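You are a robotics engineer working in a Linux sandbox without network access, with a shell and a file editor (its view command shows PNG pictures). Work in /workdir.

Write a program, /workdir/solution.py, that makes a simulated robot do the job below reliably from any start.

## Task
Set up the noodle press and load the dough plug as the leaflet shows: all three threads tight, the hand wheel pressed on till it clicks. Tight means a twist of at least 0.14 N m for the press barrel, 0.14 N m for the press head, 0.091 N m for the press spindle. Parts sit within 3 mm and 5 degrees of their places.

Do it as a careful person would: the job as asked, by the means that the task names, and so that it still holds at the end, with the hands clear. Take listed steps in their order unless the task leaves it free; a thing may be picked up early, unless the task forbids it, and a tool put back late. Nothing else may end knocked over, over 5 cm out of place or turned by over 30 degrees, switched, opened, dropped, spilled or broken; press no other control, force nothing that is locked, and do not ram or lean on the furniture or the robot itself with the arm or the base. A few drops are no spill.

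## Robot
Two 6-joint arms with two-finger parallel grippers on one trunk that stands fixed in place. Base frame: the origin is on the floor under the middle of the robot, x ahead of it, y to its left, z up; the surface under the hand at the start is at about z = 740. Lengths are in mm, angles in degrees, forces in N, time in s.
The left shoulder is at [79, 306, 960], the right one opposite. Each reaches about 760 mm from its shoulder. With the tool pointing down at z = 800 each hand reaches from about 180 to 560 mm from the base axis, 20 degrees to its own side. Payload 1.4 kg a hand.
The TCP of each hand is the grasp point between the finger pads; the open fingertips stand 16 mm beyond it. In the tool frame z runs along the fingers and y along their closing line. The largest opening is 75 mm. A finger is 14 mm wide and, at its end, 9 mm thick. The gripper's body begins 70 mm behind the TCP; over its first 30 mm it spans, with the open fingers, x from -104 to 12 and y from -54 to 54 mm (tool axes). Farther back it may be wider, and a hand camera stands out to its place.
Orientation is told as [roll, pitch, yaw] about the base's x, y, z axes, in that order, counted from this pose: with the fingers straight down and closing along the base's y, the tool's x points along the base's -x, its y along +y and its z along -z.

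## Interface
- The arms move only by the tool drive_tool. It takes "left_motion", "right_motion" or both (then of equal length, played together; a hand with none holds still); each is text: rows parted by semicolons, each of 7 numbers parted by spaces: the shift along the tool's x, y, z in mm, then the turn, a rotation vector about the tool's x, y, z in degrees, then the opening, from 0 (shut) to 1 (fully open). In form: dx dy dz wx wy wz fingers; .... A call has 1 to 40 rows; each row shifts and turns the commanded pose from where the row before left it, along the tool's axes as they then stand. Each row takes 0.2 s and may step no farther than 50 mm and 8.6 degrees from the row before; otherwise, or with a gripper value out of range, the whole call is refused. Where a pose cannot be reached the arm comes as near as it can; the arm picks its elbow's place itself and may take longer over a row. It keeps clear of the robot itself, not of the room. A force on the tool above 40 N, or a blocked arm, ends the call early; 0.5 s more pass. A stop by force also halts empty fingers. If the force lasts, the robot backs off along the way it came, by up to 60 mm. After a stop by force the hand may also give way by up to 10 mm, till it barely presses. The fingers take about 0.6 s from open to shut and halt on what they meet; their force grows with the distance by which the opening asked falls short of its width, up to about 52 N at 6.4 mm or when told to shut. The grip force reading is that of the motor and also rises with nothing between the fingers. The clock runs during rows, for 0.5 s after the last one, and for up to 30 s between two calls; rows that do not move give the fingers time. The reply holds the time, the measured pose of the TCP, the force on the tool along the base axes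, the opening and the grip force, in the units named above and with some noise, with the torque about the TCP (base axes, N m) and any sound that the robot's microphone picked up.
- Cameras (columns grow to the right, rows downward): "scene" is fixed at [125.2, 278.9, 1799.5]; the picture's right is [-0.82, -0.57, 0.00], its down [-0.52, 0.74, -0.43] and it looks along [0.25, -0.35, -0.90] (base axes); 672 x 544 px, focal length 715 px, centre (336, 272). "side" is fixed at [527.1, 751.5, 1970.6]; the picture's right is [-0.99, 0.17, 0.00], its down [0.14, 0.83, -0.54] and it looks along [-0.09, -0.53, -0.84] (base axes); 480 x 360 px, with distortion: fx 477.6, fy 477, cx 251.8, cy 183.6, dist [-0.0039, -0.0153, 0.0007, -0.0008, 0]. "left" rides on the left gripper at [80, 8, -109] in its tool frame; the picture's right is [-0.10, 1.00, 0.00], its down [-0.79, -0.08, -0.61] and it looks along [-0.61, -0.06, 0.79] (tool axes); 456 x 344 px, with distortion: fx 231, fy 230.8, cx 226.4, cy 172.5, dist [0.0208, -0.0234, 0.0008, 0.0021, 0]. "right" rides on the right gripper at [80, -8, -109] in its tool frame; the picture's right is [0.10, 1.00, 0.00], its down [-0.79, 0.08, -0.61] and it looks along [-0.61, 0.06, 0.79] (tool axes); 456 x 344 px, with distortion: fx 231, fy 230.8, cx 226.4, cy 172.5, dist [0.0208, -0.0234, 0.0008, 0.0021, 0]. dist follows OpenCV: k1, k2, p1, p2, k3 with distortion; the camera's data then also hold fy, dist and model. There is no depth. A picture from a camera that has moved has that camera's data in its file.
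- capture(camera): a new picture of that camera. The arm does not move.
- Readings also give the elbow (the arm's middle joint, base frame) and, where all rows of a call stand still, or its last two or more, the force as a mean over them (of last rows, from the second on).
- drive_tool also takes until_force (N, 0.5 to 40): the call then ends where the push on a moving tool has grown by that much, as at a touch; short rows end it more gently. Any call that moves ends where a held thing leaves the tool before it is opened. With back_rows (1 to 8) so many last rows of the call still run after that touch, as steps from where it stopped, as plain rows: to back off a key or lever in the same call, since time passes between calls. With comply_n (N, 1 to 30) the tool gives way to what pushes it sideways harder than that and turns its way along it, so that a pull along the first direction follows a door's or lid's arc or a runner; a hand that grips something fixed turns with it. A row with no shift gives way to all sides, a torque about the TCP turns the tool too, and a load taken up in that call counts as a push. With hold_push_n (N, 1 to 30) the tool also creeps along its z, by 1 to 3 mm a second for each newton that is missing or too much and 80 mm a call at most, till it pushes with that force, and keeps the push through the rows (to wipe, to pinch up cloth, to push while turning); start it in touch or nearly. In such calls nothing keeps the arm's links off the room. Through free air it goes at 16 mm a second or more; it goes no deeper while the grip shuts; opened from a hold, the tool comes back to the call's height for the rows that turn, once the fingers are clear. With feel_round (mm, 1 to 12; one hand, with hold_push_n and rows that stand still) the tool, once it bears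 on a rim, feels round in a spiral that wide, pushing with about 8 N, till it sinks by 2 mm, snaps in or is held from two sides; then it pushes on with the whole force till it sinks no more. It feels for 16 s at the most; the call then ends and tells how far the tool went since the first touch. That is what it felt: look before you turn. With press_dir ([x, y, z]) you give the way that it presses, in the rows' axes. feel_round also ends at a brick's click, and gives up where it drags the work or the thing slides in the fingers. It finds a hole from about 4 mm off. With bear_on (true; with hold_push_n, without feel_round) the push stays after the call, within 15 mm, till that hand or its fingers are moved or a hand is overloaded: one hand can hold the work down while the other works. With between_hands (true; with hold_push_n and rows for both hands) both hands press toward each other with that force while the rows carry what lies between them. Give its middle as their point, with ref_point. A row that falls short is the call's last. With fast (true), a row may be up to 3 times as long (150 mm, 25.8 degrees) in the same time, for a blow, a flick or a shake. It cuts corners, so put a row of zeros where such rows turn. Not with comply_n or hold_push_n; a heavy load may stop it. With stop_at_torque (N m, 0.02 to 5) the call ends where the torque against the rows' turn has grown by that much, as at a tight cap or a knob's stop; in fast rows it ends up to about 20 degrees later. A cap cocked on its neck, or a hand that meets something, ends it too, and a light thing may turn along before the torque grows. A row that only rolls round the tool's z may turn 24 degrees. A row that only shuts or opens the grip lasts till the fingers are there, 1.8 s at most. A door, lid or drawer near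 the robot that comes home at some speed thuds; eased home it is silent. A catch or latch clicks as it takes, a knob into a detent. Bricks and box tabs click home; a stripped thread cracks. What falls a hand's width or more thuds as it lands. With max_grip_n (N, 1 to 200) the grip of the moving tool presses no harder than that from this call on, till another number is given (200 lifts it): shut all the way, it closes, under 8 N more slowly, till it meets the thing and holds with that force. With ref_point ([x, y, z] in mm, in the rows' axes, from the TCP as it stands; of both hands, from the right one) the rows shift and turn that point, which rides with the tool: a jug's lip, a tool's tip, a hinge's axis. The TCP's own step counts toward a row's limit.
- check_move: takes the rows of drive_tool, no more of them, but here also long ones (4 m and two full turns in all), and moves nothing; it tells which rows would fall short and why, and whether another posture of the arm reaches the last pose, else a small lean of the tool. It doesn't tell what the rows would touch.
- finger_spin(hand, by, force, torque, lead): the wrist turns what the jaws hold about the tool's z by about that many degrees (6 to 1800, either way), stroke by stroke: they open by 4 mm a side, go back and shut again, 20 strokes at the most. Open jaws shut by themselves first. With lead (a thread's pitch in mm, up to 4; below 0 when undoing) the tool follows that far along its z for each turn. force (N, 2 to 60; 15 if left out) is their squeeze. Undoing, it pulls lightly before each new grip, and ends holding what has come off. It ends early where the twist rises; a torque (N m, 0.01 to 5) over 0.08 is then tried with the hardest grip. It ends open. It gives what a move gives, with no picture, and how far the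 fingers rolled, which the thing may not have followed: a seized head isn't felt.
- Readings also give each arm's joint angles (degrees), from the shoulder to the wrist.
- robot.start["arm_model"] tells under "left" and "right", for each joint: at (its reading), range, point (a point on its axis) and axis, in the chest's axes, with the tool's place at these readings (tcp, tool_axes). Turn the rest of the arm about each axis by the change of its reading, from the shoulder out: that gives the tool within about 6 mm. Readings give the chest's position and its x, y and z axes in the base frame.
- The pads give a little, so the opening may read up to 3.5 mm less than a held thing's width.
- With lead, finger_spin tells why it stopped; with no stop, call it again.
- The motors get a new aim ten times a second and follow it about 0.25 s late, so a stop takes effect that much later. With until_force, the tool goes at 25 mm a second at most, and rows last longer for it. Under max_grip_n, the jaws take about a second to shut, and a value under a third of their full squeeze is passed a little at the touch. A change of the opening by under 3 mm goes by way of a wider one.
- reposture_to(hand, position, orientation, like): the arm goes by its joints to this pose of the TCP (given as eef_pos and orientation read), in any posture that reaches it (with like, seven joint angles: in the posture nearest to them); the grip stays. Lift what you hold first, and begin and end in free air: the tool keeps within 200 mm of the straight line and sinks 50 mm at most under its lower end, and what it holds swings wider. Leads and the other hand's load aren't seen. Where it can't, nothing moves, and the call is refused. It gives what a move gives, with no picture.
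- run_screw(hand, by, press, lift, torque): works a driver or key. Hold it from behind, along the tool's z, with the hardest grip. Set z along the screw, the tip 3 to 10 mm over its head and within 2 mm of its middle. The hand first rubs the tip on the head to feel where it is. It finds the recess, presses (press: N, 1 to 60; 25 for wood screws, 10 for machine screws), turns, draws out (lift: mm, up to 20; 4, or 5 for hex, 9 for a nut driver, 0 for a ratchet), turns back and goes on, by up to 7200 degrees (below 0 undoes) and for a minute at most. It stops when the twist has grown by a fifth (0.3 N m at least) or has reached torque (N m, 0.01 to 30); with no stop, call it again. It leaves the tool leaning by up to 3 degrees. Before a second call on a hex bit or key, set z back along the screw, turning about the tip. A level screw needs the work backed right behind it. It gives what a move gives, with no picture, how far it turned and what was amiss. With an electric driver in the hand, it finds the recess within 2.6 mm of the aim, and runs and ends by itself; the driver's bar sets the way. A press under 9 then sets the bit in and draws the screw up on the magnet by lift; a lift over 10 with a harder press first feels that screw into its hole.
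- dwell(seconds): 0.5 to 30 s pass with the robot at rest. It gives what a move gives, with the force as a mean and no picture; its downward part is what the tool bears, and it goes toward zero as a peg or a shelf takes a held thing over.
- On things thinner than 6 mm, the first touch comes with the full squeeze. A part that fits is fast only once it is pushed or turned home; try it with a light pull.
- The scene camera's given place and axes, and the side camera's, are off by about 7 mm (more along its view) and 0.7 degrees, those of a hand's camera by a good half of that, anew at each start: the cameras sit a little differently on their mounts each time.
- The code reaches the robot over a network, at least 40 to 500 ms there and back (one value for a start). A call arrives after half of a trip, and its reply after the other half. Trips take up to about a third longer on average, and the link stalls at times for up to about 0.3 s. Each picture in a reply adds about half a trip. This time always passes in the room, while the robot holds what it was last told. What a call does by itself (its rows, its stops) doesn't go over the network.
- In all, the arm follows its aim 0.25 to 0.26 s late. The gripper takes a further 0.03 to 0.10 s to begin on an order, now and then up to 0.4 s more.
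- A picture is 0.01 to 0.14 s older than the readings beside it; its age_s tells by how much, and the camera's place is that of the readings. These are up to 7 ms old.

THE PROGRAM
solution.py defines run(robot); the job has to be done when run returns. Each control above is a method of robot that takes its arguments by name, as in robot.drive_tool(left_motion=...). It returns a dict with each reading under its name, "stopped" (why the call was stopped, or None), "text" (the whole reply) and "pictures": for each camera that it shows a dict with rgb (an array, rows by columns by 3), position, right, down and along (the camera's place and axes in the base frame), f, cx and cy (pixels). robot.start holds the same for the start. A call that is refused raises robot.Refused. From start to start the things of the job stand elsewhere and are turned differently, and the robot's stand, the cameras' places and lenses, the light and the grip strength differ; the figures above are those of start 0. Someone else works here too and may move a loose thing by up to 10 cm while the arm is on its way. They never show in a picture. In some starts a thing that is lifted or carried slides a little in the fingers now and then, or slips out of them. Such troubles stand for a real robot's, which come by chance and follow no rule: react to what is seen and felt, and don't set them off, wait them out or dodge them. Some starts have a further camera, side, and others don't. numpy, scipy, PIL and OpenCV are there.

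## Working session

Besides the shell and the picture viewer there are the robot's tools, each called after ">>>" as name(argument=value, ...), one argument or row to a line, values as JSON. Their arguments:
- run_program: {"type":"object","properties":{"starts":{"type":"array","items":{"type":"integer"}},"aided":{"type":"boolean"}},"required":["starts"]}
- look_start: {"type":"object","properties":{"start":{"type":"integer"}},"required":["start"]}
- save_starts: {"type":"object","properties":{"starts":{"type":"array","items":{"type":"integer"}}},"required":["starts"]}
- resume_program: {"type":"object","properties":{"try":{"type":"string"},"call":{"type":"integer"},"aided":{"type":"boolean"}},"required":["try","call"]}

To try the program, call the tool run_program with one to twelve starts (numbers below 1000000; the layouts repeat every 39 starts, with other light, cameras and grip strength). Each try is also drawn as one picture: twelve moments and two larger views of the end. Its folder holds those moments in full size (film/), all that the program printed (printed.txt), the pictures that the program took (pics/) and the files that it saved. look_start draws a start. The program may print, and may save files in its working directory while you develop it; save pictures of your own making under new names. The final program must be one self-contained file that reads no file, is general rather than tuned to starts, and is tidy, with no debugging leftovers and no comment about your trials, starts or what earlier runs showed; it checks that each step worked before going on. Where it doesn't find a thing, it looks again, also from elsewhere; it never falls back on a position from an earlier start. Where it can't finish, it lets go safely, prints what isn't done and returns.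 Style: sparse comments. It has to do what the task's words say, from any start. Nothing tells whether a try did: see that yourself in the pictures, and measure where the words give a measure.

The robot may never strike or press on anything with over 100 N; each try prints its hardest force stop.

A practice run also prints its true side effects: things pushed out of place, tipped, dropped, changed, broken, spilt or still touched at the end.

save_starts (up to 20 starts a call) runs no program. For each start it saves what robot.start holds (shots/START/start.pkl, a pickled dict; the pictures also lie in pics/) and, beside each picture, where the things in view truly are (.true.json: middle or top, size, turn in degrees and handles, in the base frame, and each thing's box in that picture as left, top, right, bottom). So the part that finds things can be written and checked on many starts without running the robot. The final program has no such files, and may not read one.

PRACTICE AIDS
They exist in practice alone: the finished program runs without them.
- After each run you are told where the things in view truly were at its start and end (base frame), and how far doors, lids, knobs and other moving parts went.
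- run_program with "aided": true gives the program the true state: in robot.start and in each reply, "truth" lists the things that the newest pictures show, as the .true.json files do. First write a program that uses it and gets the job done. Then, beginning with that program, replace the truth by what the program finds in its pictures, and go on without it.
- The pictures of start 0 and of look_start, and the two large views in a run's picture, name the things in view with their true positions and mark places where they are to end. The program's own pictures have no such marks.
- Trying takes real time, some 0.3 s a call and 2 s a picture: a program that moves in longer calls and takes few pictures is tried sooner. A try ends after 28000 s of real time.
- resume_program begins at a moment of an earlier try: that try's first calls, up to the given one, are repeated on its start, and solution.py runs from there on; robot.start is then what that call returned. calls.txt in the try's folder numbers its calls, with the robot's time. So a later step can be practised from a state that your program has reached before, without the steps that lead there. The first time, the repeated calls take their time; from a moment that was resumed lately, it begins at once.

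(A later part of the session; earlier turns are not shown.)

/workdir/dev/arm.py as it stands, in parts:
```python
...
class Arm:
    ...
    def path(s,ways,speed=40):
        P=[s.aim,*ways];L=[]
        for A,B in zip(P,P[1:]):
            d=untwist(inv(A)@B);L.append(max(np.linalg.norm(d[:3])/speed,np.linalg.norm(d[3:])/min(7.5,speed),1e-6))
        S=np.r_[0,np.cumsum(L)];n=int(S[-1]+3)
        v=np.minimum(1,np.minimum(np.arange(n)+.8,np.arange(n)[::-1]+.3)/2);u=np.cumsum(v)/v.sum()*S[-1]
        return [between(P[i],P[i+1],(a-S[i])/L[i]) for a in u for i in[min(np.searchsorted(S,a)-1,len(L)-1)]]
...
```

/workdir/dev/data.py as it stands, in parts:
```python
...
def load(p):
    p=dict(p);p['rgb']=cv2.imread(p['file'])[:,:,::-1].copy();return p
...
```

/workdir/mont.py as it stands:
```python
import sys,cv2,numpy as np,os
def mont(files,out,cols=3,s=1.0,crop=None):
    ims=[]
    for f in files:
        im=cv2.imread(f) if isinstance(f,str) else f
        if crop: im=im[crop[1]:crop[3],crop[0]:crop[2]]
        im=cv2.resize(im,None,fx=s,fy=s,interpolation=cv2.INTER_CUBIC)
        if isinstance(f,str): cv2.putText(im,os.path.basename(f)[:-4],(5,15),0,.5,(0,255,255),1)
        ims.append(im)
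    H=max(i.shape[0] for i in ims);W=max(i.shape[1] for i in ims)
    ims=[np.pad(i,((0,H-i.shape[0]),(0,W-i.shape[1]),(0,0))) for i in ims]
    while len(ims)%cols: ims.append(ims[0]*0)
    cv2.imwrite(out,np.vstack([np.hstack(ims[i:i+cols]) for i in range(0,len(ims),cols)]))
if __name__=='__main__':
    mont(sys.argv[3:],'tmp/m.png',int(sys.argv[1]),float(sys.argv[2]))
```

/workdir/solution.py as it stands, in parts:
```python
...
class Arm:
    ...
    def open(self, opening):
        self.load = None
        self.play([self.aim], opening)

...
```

```bash
cd /workdir && cat > tmp/hid57.py <<'E'
import sys,glob,os,re
sys.path.insert(0,'.')
from mont import mont
import cv2
ims=[]
def pics(s):
    fs=sorted(glob.glob(f'runs/057_start{s}/pics/*.png'),key=lambda f:int(os.path.basename(f).split('_')[0]))
    return [(int(os.path.basename(f).split('_')[0]),f) for f in fs]
for s in (276,277,278,281):
    p=pics(s)
    gaps=[i for i in range(1,len(p)) if p[i][0]-p[i-1][0]>28]
    print(s,[(p[i-1][0],p[i][0]) for i in gaps])
    i=gaps[0]
    for j in (i+4,i+5,i+6):
        im=cv2.imread(p[j][1]); cv2.putText(im,f'{s} {p[j][0]}',(5,15),0,.5,(0,255,255),1); ims.append(im[:260])
mont(ims,'tmp/m.png',3,1.0)
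p=pics(274); print([a for a,_ in p][-16:])
mont([f for _,f in p[-9:]],'tmp/m2.png',3,1.0,crop=(0,0,456,260))
E
python tmp/hid57.py
```

```text
276 [(324, 364), (440, 477), (499, 555)]
277 [(329, 374), (458, 504), (522, 577)]
278 [(312, 349), (438, 490), (510, 573)]
281 [(363, 415), (499, 557), (610, 687)]
[434, 439, 484, 486, 490, 497, 500, 504, 508, 575, 577, 581, 587, 590, 595, 605]
```

View /workdir/tmp/m.png

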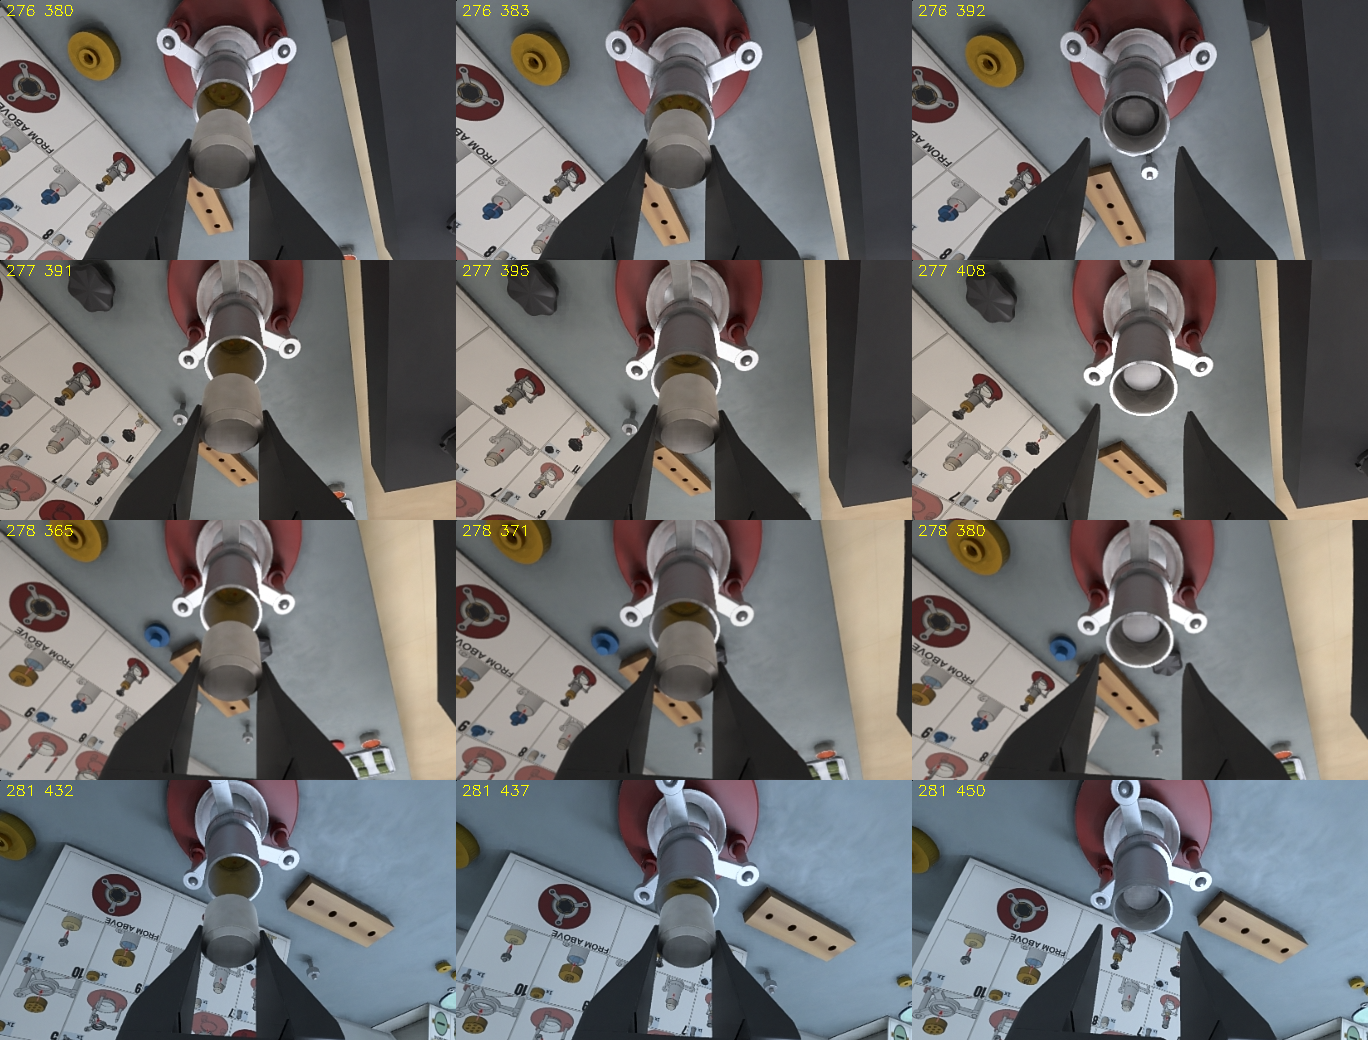

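View /workdir/tmp/m2.png

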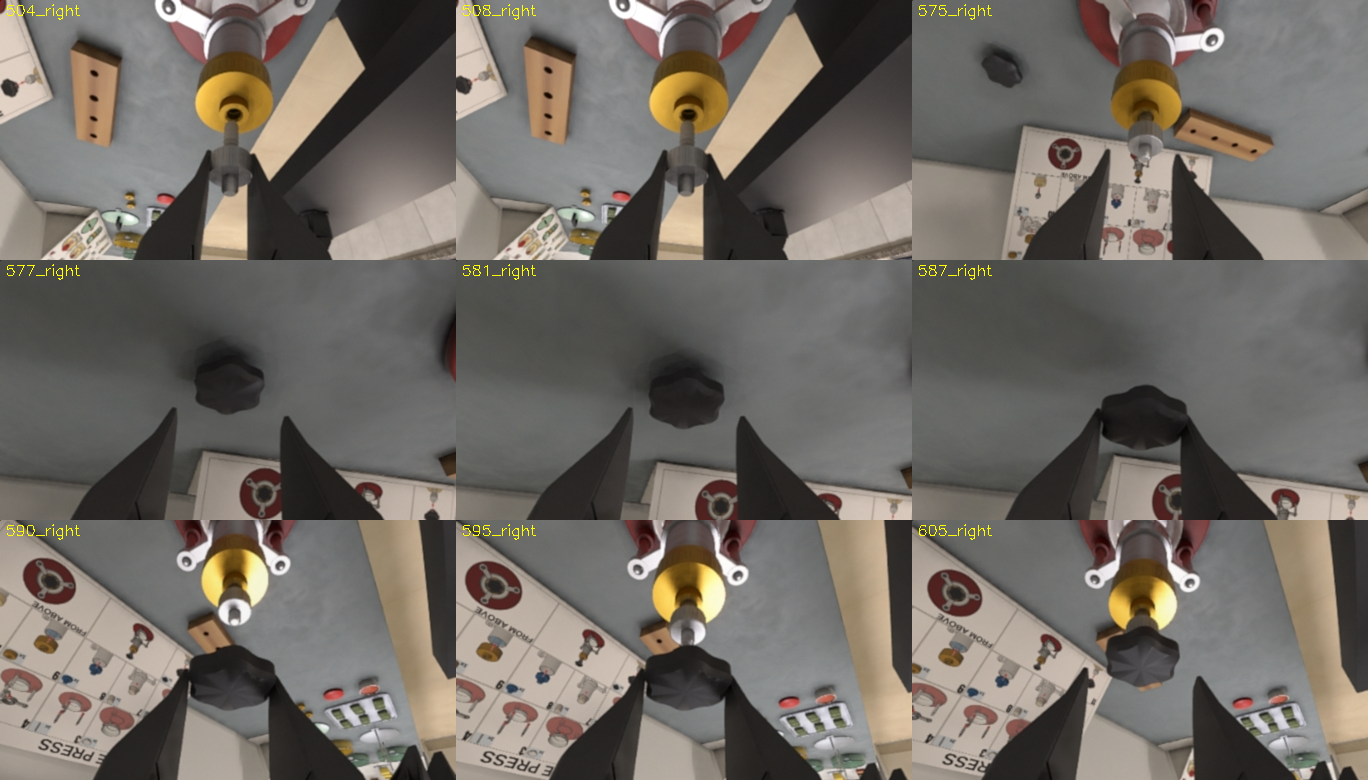

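```bash
cd /workdir && grep -n -i "plug\|\"barrel\"" solution.py | head -30; python - <<'E'
import json,glob
f=sorted(glob.glob('shots/*/pics/*scene*.true.json')+glob.glob('shots/*/*scene*.true.json'))[:1]
print(f)
d=json.load(open(f[0]))
d=d if isinstance(d,list) else d.get('things',d)
for t in d:
    if any(k in str(t.get('name','')) for k in ('plug','barrel','piston','die')): print(t)
E
ls start0/pics; sed -n '/^class Step/,/^class [A-Z][a-z]*:/p' solution.py | head -70
```

```text
1:"""Sets up the noodle press and loads the dough plug, guided by the two hand cameras.
232:    "barrel": turned((29.1, 0), (29.1, 15), (24.6, 15), (24.6, 77.3), (21.7, 77.3), (21.7, 10), (24.9, 10, SOFT),
234:    "plug": turned((0, 0), (17, 0, SOFT), (19, 4), (19, 36), (15, 40), (0, 40)),
1001:    "dish": ((26,), (0.38, 0, 0)), "saucer": ((13,), (0.23, -0.12, -0.08)), "barrel": ((77,), (-0.15, 0, 0)),
1002:    "wheel": ((24,), (-0.65, 0, 0)), "plug": ((38,), (0.35, 0.04, 0.04)), "spindle": ((43,), (0.1, 0, 0)),
1005:RESTS = {"leg": (90,), "die": (90,), "barrel": (94, 180), "plug": (90,), "piston": (90, 124),
1210:            if kind == "plug" and saucers and apart(place, saucers[0].place) < 25:
1476:    Step("barrel", "cradle", 115, 103, 97, 42, 49, 26, pitch=3, torque=0.3),
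1477:    Step("plug", "barrel", 174, 155, 115, 22, 38, 10, slack=8),
1478:    Step("piston", "barrel", 174, 157, 155, 20.5, 18, 20, slack=5),
1479:    Step("head", "barrel", 184, 172, 166, 5, 58, 22, pitch=3, torque=0.3),
2068:        if len(seen) > 1 and not step.is_fastened and step.kind != "plug":
['shots/0/pics/000_scene.true.json']
{'name': 'noodle die', 'centre': [323.0, -229.0, 749.0], 'size': [42.0, 42.0, 18.0], 'yaw': -102.0, 'tilt': 0, 'foot_top_z': [740.0, 758.0], 'box': [401, 237, 427, 264]}
{'name': 'dough plug', 'centre': [307.0, -378.0, 760.0], 'size': [38.0, 38.0, 40.0], 'yaw': 117.0, 'tilt': 0, 'foot_top_z': [740.0, 780.0], 'box': [457, 174, 483, 203]}
{'name': 'piston', 'centre': [310.0, -304.0, 755.0], 'size': [42.0, 42.0, 30.0], 'yaw': 23.0, 'tilt': 0, 'foot_top_z': [740.0, 770.0], 'box': [432, 210, 458, 235]}
{'name': 'press barrel', 'centre': [395.0, -324.0, 778.0], 'size': [58.0, 58.0, 77.0], 'yaw': 10.0, 'tilt': 0, 'foot_top_z': [740.0, 817.0], 'box': [391, 155, 428, 206]}
000_left.json
000_left.png
000_right.json
000_right.png
000_scene.json
000_scene.png
000_side.json
000_side.png
class Step:
    """How one part goes on. The first three heights are those of its bottom over the table."""
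    kind: str
    guide: str  # the part that it is lined up with
    entry: float  # where it first meets the press
    depth: float  # how far down the hand takes it, before any turning
    seat: float
    floor: float  # the fingertips stay this far over its bottom
    width: float
    force: float
    slack: float = 2.5  # how far short of the depth it may stop
    pitch: float = 0.0
    torque: float = 0.0
    play: float = 15.0
    leeway: float = 1.6  # how far off its aim the hand may be when it shuts

    @property
    def opening(self):
        return min(self.width + self.play, FULL_OPENING)

    @property
    def is_fastened(self):
        return self.pitch > 0 or self.kind == "wheel"

    @property
    def clearance(self):
        """How far the open hand has to back off to be well clear of the part."""
        return max(SHAPES[self.kind].height - self.floor + 14, 32)

    def rests(self):
        """The tilts at which the part can be put down from this grip, the most upright first."""
        return [0] + [tilt for tilt in RESTS.get(self.kind, ()) if tilt < 100]

    def fits(self, width):
        """Whether the fingers, shut to this width, are on the part. The pads give a little."""
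        return -min(4.7, 0.8 * self.width) < width - self.width < 2.5

    def grasps(self, thing):
        """Tool poses in the part's frame, by turn about its axis and by tilt."""
        tilts = FALLEN_TILTS if thing.fallen else TILTS
        return turns(60 if self.kind == "wheel" else 15)[:, None] @ tilted_grasps(self, tilts)

    def middle(self, tool):
        """The point of the part that comes to lie midway between the fingers of this tool pose."""
        return np.r_[40.5 * unit(tool[:2, 3]), 20] if self.kind == "dish" else np.array([0, 0, self.floor + 7])


@dataclass(frozen=True, eq=False)
class Pinch(Step):
    """A makeshift grip from above on a fallen part, at any angle to its axis."""
    tilt: float = 0.0
    tools: np.ndarray = None

    def rests(self):
        is_square = abs(self.tools[0, 2, 1]) < 0.1
        return [tilt for tilt in super().rests() if is_square and tilt < self.tilt - 20] + [self.tilt]

    def fits(self, width):
        return 4 < width < self.width + 4

    def grasps(self, _thing):
        return self.tools[None]

    def middle(self, tool):
        return tool[:3, 3]


STEPS = (
    Step("dish", "foot", 18, 13, 14, 13, 5, 30, slack=2),
    Step("leg", "foot", 32, 14, 14, 50, 12, 30, slack=6),
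```

```bash
cd /workdir && cat > tmp/hid57b.py <<'E'
import sys,glob,os,re
sys.path.insert(0,'.')
from mont import mont
import cv2
ims=[]
def pics(s):
    fs=sorted(glob.glob(f'runs/057_start{s}/pics/*.png'),key=lambda f:int(os.path.basename(f).split('_')[0]))
    return [(int(os.path.basename(f).split('_')[0]),f) for f in fs]
for s in range(272,282):
    p=pics(s)
    gaps=[i for i in range(1,len(p)) if p[i][0]-p[i-1][0]>28]
    i=gaps[0]
    print(s,[a for a,_ in p[i:i+14]])
    j=i+6
    im=cv2.imread(p[j][1])[40:190,160:300]; im=cv2.resize(im,None,fx=2.2,fy=2.2,interpolation=cv2.INTER_CUBIC)
    cv2.putText(im,f'{s} {p[j][0]}',(5,15),0,.5,(0,255,255),1); ims.append(im)
mont(ims,'tmp/m.png',5,1.0)
E
python tmp/hid57b.py; sed -n 228,240p solution.py; sed -n 1945,2005p solution.py; cat dev/shapefit.py | head -40
```

```text
272 [351, 353, 357, 363, 367, 370, 378, 380, 387, 392, 395, 398, 407, 409]
273 [365, 367, 371, 376, 379, 384, 394, 396, 401, 407, 410, 414, 422, 425]
274 [356, 358, 363, 368, 371, 374, 387, 389, 394, 399, 403, 406, 417, 419]
275 [387, 389, 393, 398, 402, 406, 415, 417, 422, 427, 430, 434, 447, 449]
276 [364, 366, 371, 376, 380, 383, 392, 395, 399, 404, 407, 410, 420, 422]
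277 [374, 376, 382, 388, 391, 395, 408, 411, 414, 420, 423, 427, 438, 440]
278 [349, 352, 357, 362, 365, 371, 380, 383, 387, 394, 397, 404, 417, 420]
279 [375, 377, 382, 391, 394, 398, 410, 412, 419, 424, 428, 435, 443, 445]
280 [368, 370, 375, 383, 386, 389, 398, 400, 405, 410, 413, 417, 421, 434]
281 [415, 417, 422, 428, 432, 437, 450, 452, 456, 462, 465, 469, 479, 481]
        + [(x, y, [(12, 0), (12, 8), (4.9, 8), (4.9, 0, SOFT)]) for x, y in SOCKETS],
        [(box(28, 58, 8) @ rz(angle)[:2, :2], [(1, 0), (1, 8)]) for angle in (0, 120, 240)],
        [(x, y, 11, 0, 8) for x, y in circle(42, 3)], period=120),
    "die": turned((0, 0), (19.85, 0, SOFT), (20.85, 1), (20.85, 16.9), (19.85, 17.9, SOFT), (0, 17.9)),
    "barrel": turned((29.1, 0), (29.1, 15), (24.6, 15), (24.6, 77.3), (21.7, 77.3), (21.7, 10), (24.9, 10, SOFT),
                     (24.9, 0), (29.1, 0, SOFT)),
    "plug": turned((0, 0), (17, 0, SOFT), (19, 4), (19, 36), (15, 40), (0, 40)),
    "piston": turned((0, 0), (20.8, 0), (20.8, 10.9), (8.9, 10.9), (8.9, 28.2), (0, 29.7)),
    "head": turned((29, 0), (29, 24.2), (11, 24.2), (11, 34), (6.4, 34), (5.1, 32.5), (5.6, 21), (19.5, 21, SOFT),
                   (19.5, 7), (24.8, 7, SOFT), (24.8, 0), (29, 0, SOFT)),
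    "spindle": turned((0, 0), (4.55, 0), (4.55, 28.8, SOFT), (12.9, 28.8), (12.9, 42.7), (4.4, 42.7),
                      (4.4, 50.6, SOFT), (3.2, 54.6), (0, 54.6)),
    "wheel": Shape(
            above, stuck = entry + 3, 0
            while stuck < (3 if above > rim else 6):
                goal = max(above - (2 if stuck else 7), 0)
                arm.feel_round(shift(*offset, goal) @ tool, 1 + 0.7 * stuck, (1.5 + stuck) * (stuck > 0 or goal == 0))
                before, above = above, arm.tool()[2, 3] - tool[2, 3]
                if above < 1.3 and goal == 0 or above < slack and stuck > 1:
                    return True
                stuck = stuck + 1 if before - above < 2.5 else 0
            if above < rim:
                break
        return False

    def seek(self, arm, rim):
        """Feels for the spindle's shallow hole. rim is the load's pose when it is level with the hole's edge.

        A picture tells distance poorly. A touch beside the hole shows that error, and the height to compare with.
        """
        sight = unit((arm.tool() @ arm.hold - arm.camera(arm.joints()))[:3, 3])
        beside = 7.5 * unit(np.array([-sight[1], sight[0]]))
        height = arm.touch(shift(*beside) @ rim @ inv(arm.hold), 4)
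        error = np.r_[sight[:2] * (height + 0.4) * sight[2] / (sight[2] ** 2 + 0.06), height]
        arm.hold = arm.hold @ shift(*-error @ rim[:3, :3])
        return any(arm.touch(shift(*offset) @ rim @ inv(arm.hold), 2) < -0.55 for offset in ((0, 0), *circle(2.5, 5)))

    def snap(self, arm, tool, entry):
        """Presses the wheel on till it clicks."""
        self.link.heard = ""
        if not self.sink(arm, shift(z=4) @ tool, entry - 4, 2.5):
            return False
        for force in (6, 10, 14, 18):
            if "snap" not in self.link.heard:
                arm.feel_round(shift(z=max(arm.tool()[2, 3] - tool[2, 3] - 2, 0)) @ tool, 1.0, force)
        return "snap" in self.link.heard

    def screw(self, arm, step, berth, yaw, span):
        """Gives True if the part got tight, else takes it out of the thread again."""
        thread = Thread(arm, step, berth, yaw, span)
        arm.feel_round(thread.tool(yaw, arm.load.screwed_in), 2, 3)
        if thread.tighten():
            return True
        thread.undo()
        return False

    def let_go(self, arm, step, berth):
        arm.load.carrier, arm.load.seated = berth.guide, bool(berth.guide)
        arm.load.place = berth.place @ rz(heading(inv(berth.place) @ arm.tool() @ arm.hold))
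        arm.bias = arm.bias / 2
        arm.follow([arm.joints()] * 2)
        arm.open(step.opening)
        arm.back_off(step.clearance)

    def put(self, arm, step, berth):
        for _ in range(3):
            yaw, span = self.line_up(arm, step, berth)
            tool = berth.place @ rz(yaw) @ inv(arm.hold)
            if step.kind == "wheel" and berth.guide:
                inside = self.snap(arm, tool, berth.entry)
            elif step.kind == "spindle" and berth.guide:
                inside = self.seek(arm, shift(z=berth.entry) @ berth.place @ rz(yaw))
            else:
                inside = self.sink(arm, tool, berth.entry, step.slack if berth.guide else 5) or not berth.guide
from data import *
from shapes import *
import inspect
np.set_printoptions(suppress=True,precision=2,linewidth=200)
def shapefit(fn,free,obs,sigs=(2,2,1.5,1.5,1,1,.8,.8,.7,.7),ps=1.5):
    """obs: list of [view,T,T0,info]"""
    par={k:inspect.signature(fn).parameters[k].default for k in free};p0=np.array(list(par.values()),float);x=p0.copy()
    counts=fn().counts
    for sig in sigs:
        sh=fn(**dict(zip(free,x)),counts=counts);alt=[fn(**dict(zip(free,x+.02*e)),counts=counts) for e in np.eye(len(x))]
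        Hs=np.eye(len(x))/ps**2;gs=-Hs@(x-p0);loc=[];Q=[]
        for o in obs:
            v,T,T0,info=o[:4]
            X,uv,n,ok=v.outline(sh,T,o[4] if len(o)>4 else (),full=True)
            if len(X)<10: loc.append(None);continue
            eye=inv(T)[:3,3];G=v.slopes(T,X,n);J=jac(G,X)
            S=np.stack([((a.edges(eye)[0][ok]-X)*G).sum(1)/.02 for a in alt],1)
            off,st=v.peaks(uv,n,int(2.5*sig+1.5));y,w=assign(off,st,np.zeros(len(X)),sig);Q.append((w.mean(),np.sqrt((w*y*y).sum()/w.sum())));w=w/max(sig,1)**2
            A=np.linalg.inv((J.T*w)@J+info);B=(J.T*w)@S;g=(J.T*w)@y-info@untwist(inv(T0)@T)
            Hs+=(S.T*w)@S-B.T@A@B;gs+=(S.T*w)@y-B.T@A@g;loc.append((A,B,g))
        d=np.linalg.solve(Hs,gs);x+=d
        for o,l in zip(obs,loc):
            if l: o[1]=o[1]@twist(l[0]@(l[2]-l[1]@d))
    print(fn.__name__,np.mean(Q,0),','.join(f'{k}={a:.2f}' for k,a in zip(free,x)))
    return fn(**dict(zip(free,x)))
def section(obs,cs,rr,zz,k=14,step=.2,prof=None):
    r=np.arange(*rr,step);z=np.arange(*zz,step);R,Z=np.meshgrid(r,z[::-1]);acc=np.zeros(R.shape);cnt=acc+1e-6
    for o in obs:
        v,T=o[:2]
        g=cv2.GaussianBlur(v.im,(0,0),.3);gx,gy=cv2.Sobel(g,-1,1,0,ksize=1)/2,cv2.Sobel(g,-1,0,1,ksize=1)/2
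        for c in cs:
            for a in np.random.uniform(0,6.28)+np.arange(12)*np.pi/6:
                X=np.stack([c[0]+R*np.cos(a),c[1]+R*np.sin(a),Z],-1);Y=apply(T,X);uv=v.project(Y).astype(np.float32)
                m=Y[len(z)//2,len(r)//2];n=unit(v.project(m+T[:3,:3]@[-np.sin(a),np.cos(a),0])-v.project(m))[::-1]*[1,-1]
                ok=v.inside(uv)&(cv2.remap(v.mask,uv,None,cv2.INTER_NEAREST)==0)
                e=np.linalg.norm(cv2.remap(gx,uv,None,cv2.INTER_CUBIC)*n[0]+cv2.remap(gy,uv,None,cv2.INTER_CUBIC)*n[1],axis=2)
                w=(150/m[2])**3
                acc+=ok*e/(e+15)*w;cnt+=ok*w
    a=acc/cnt;a=a-.8*cv2.GaussianBlur(a,(0,0),1.2/step);a=(a-a.min())/(a.max()-a.min())
    im=cv2.applyColorMap((cv2.resize(a,None,fx=k*step,fy=k*step,interpolation=cv2.INTER_CUBIC).clip(0,1)*255).astype(np.uint8),cv2.COLORMAP_INFERNO)
```

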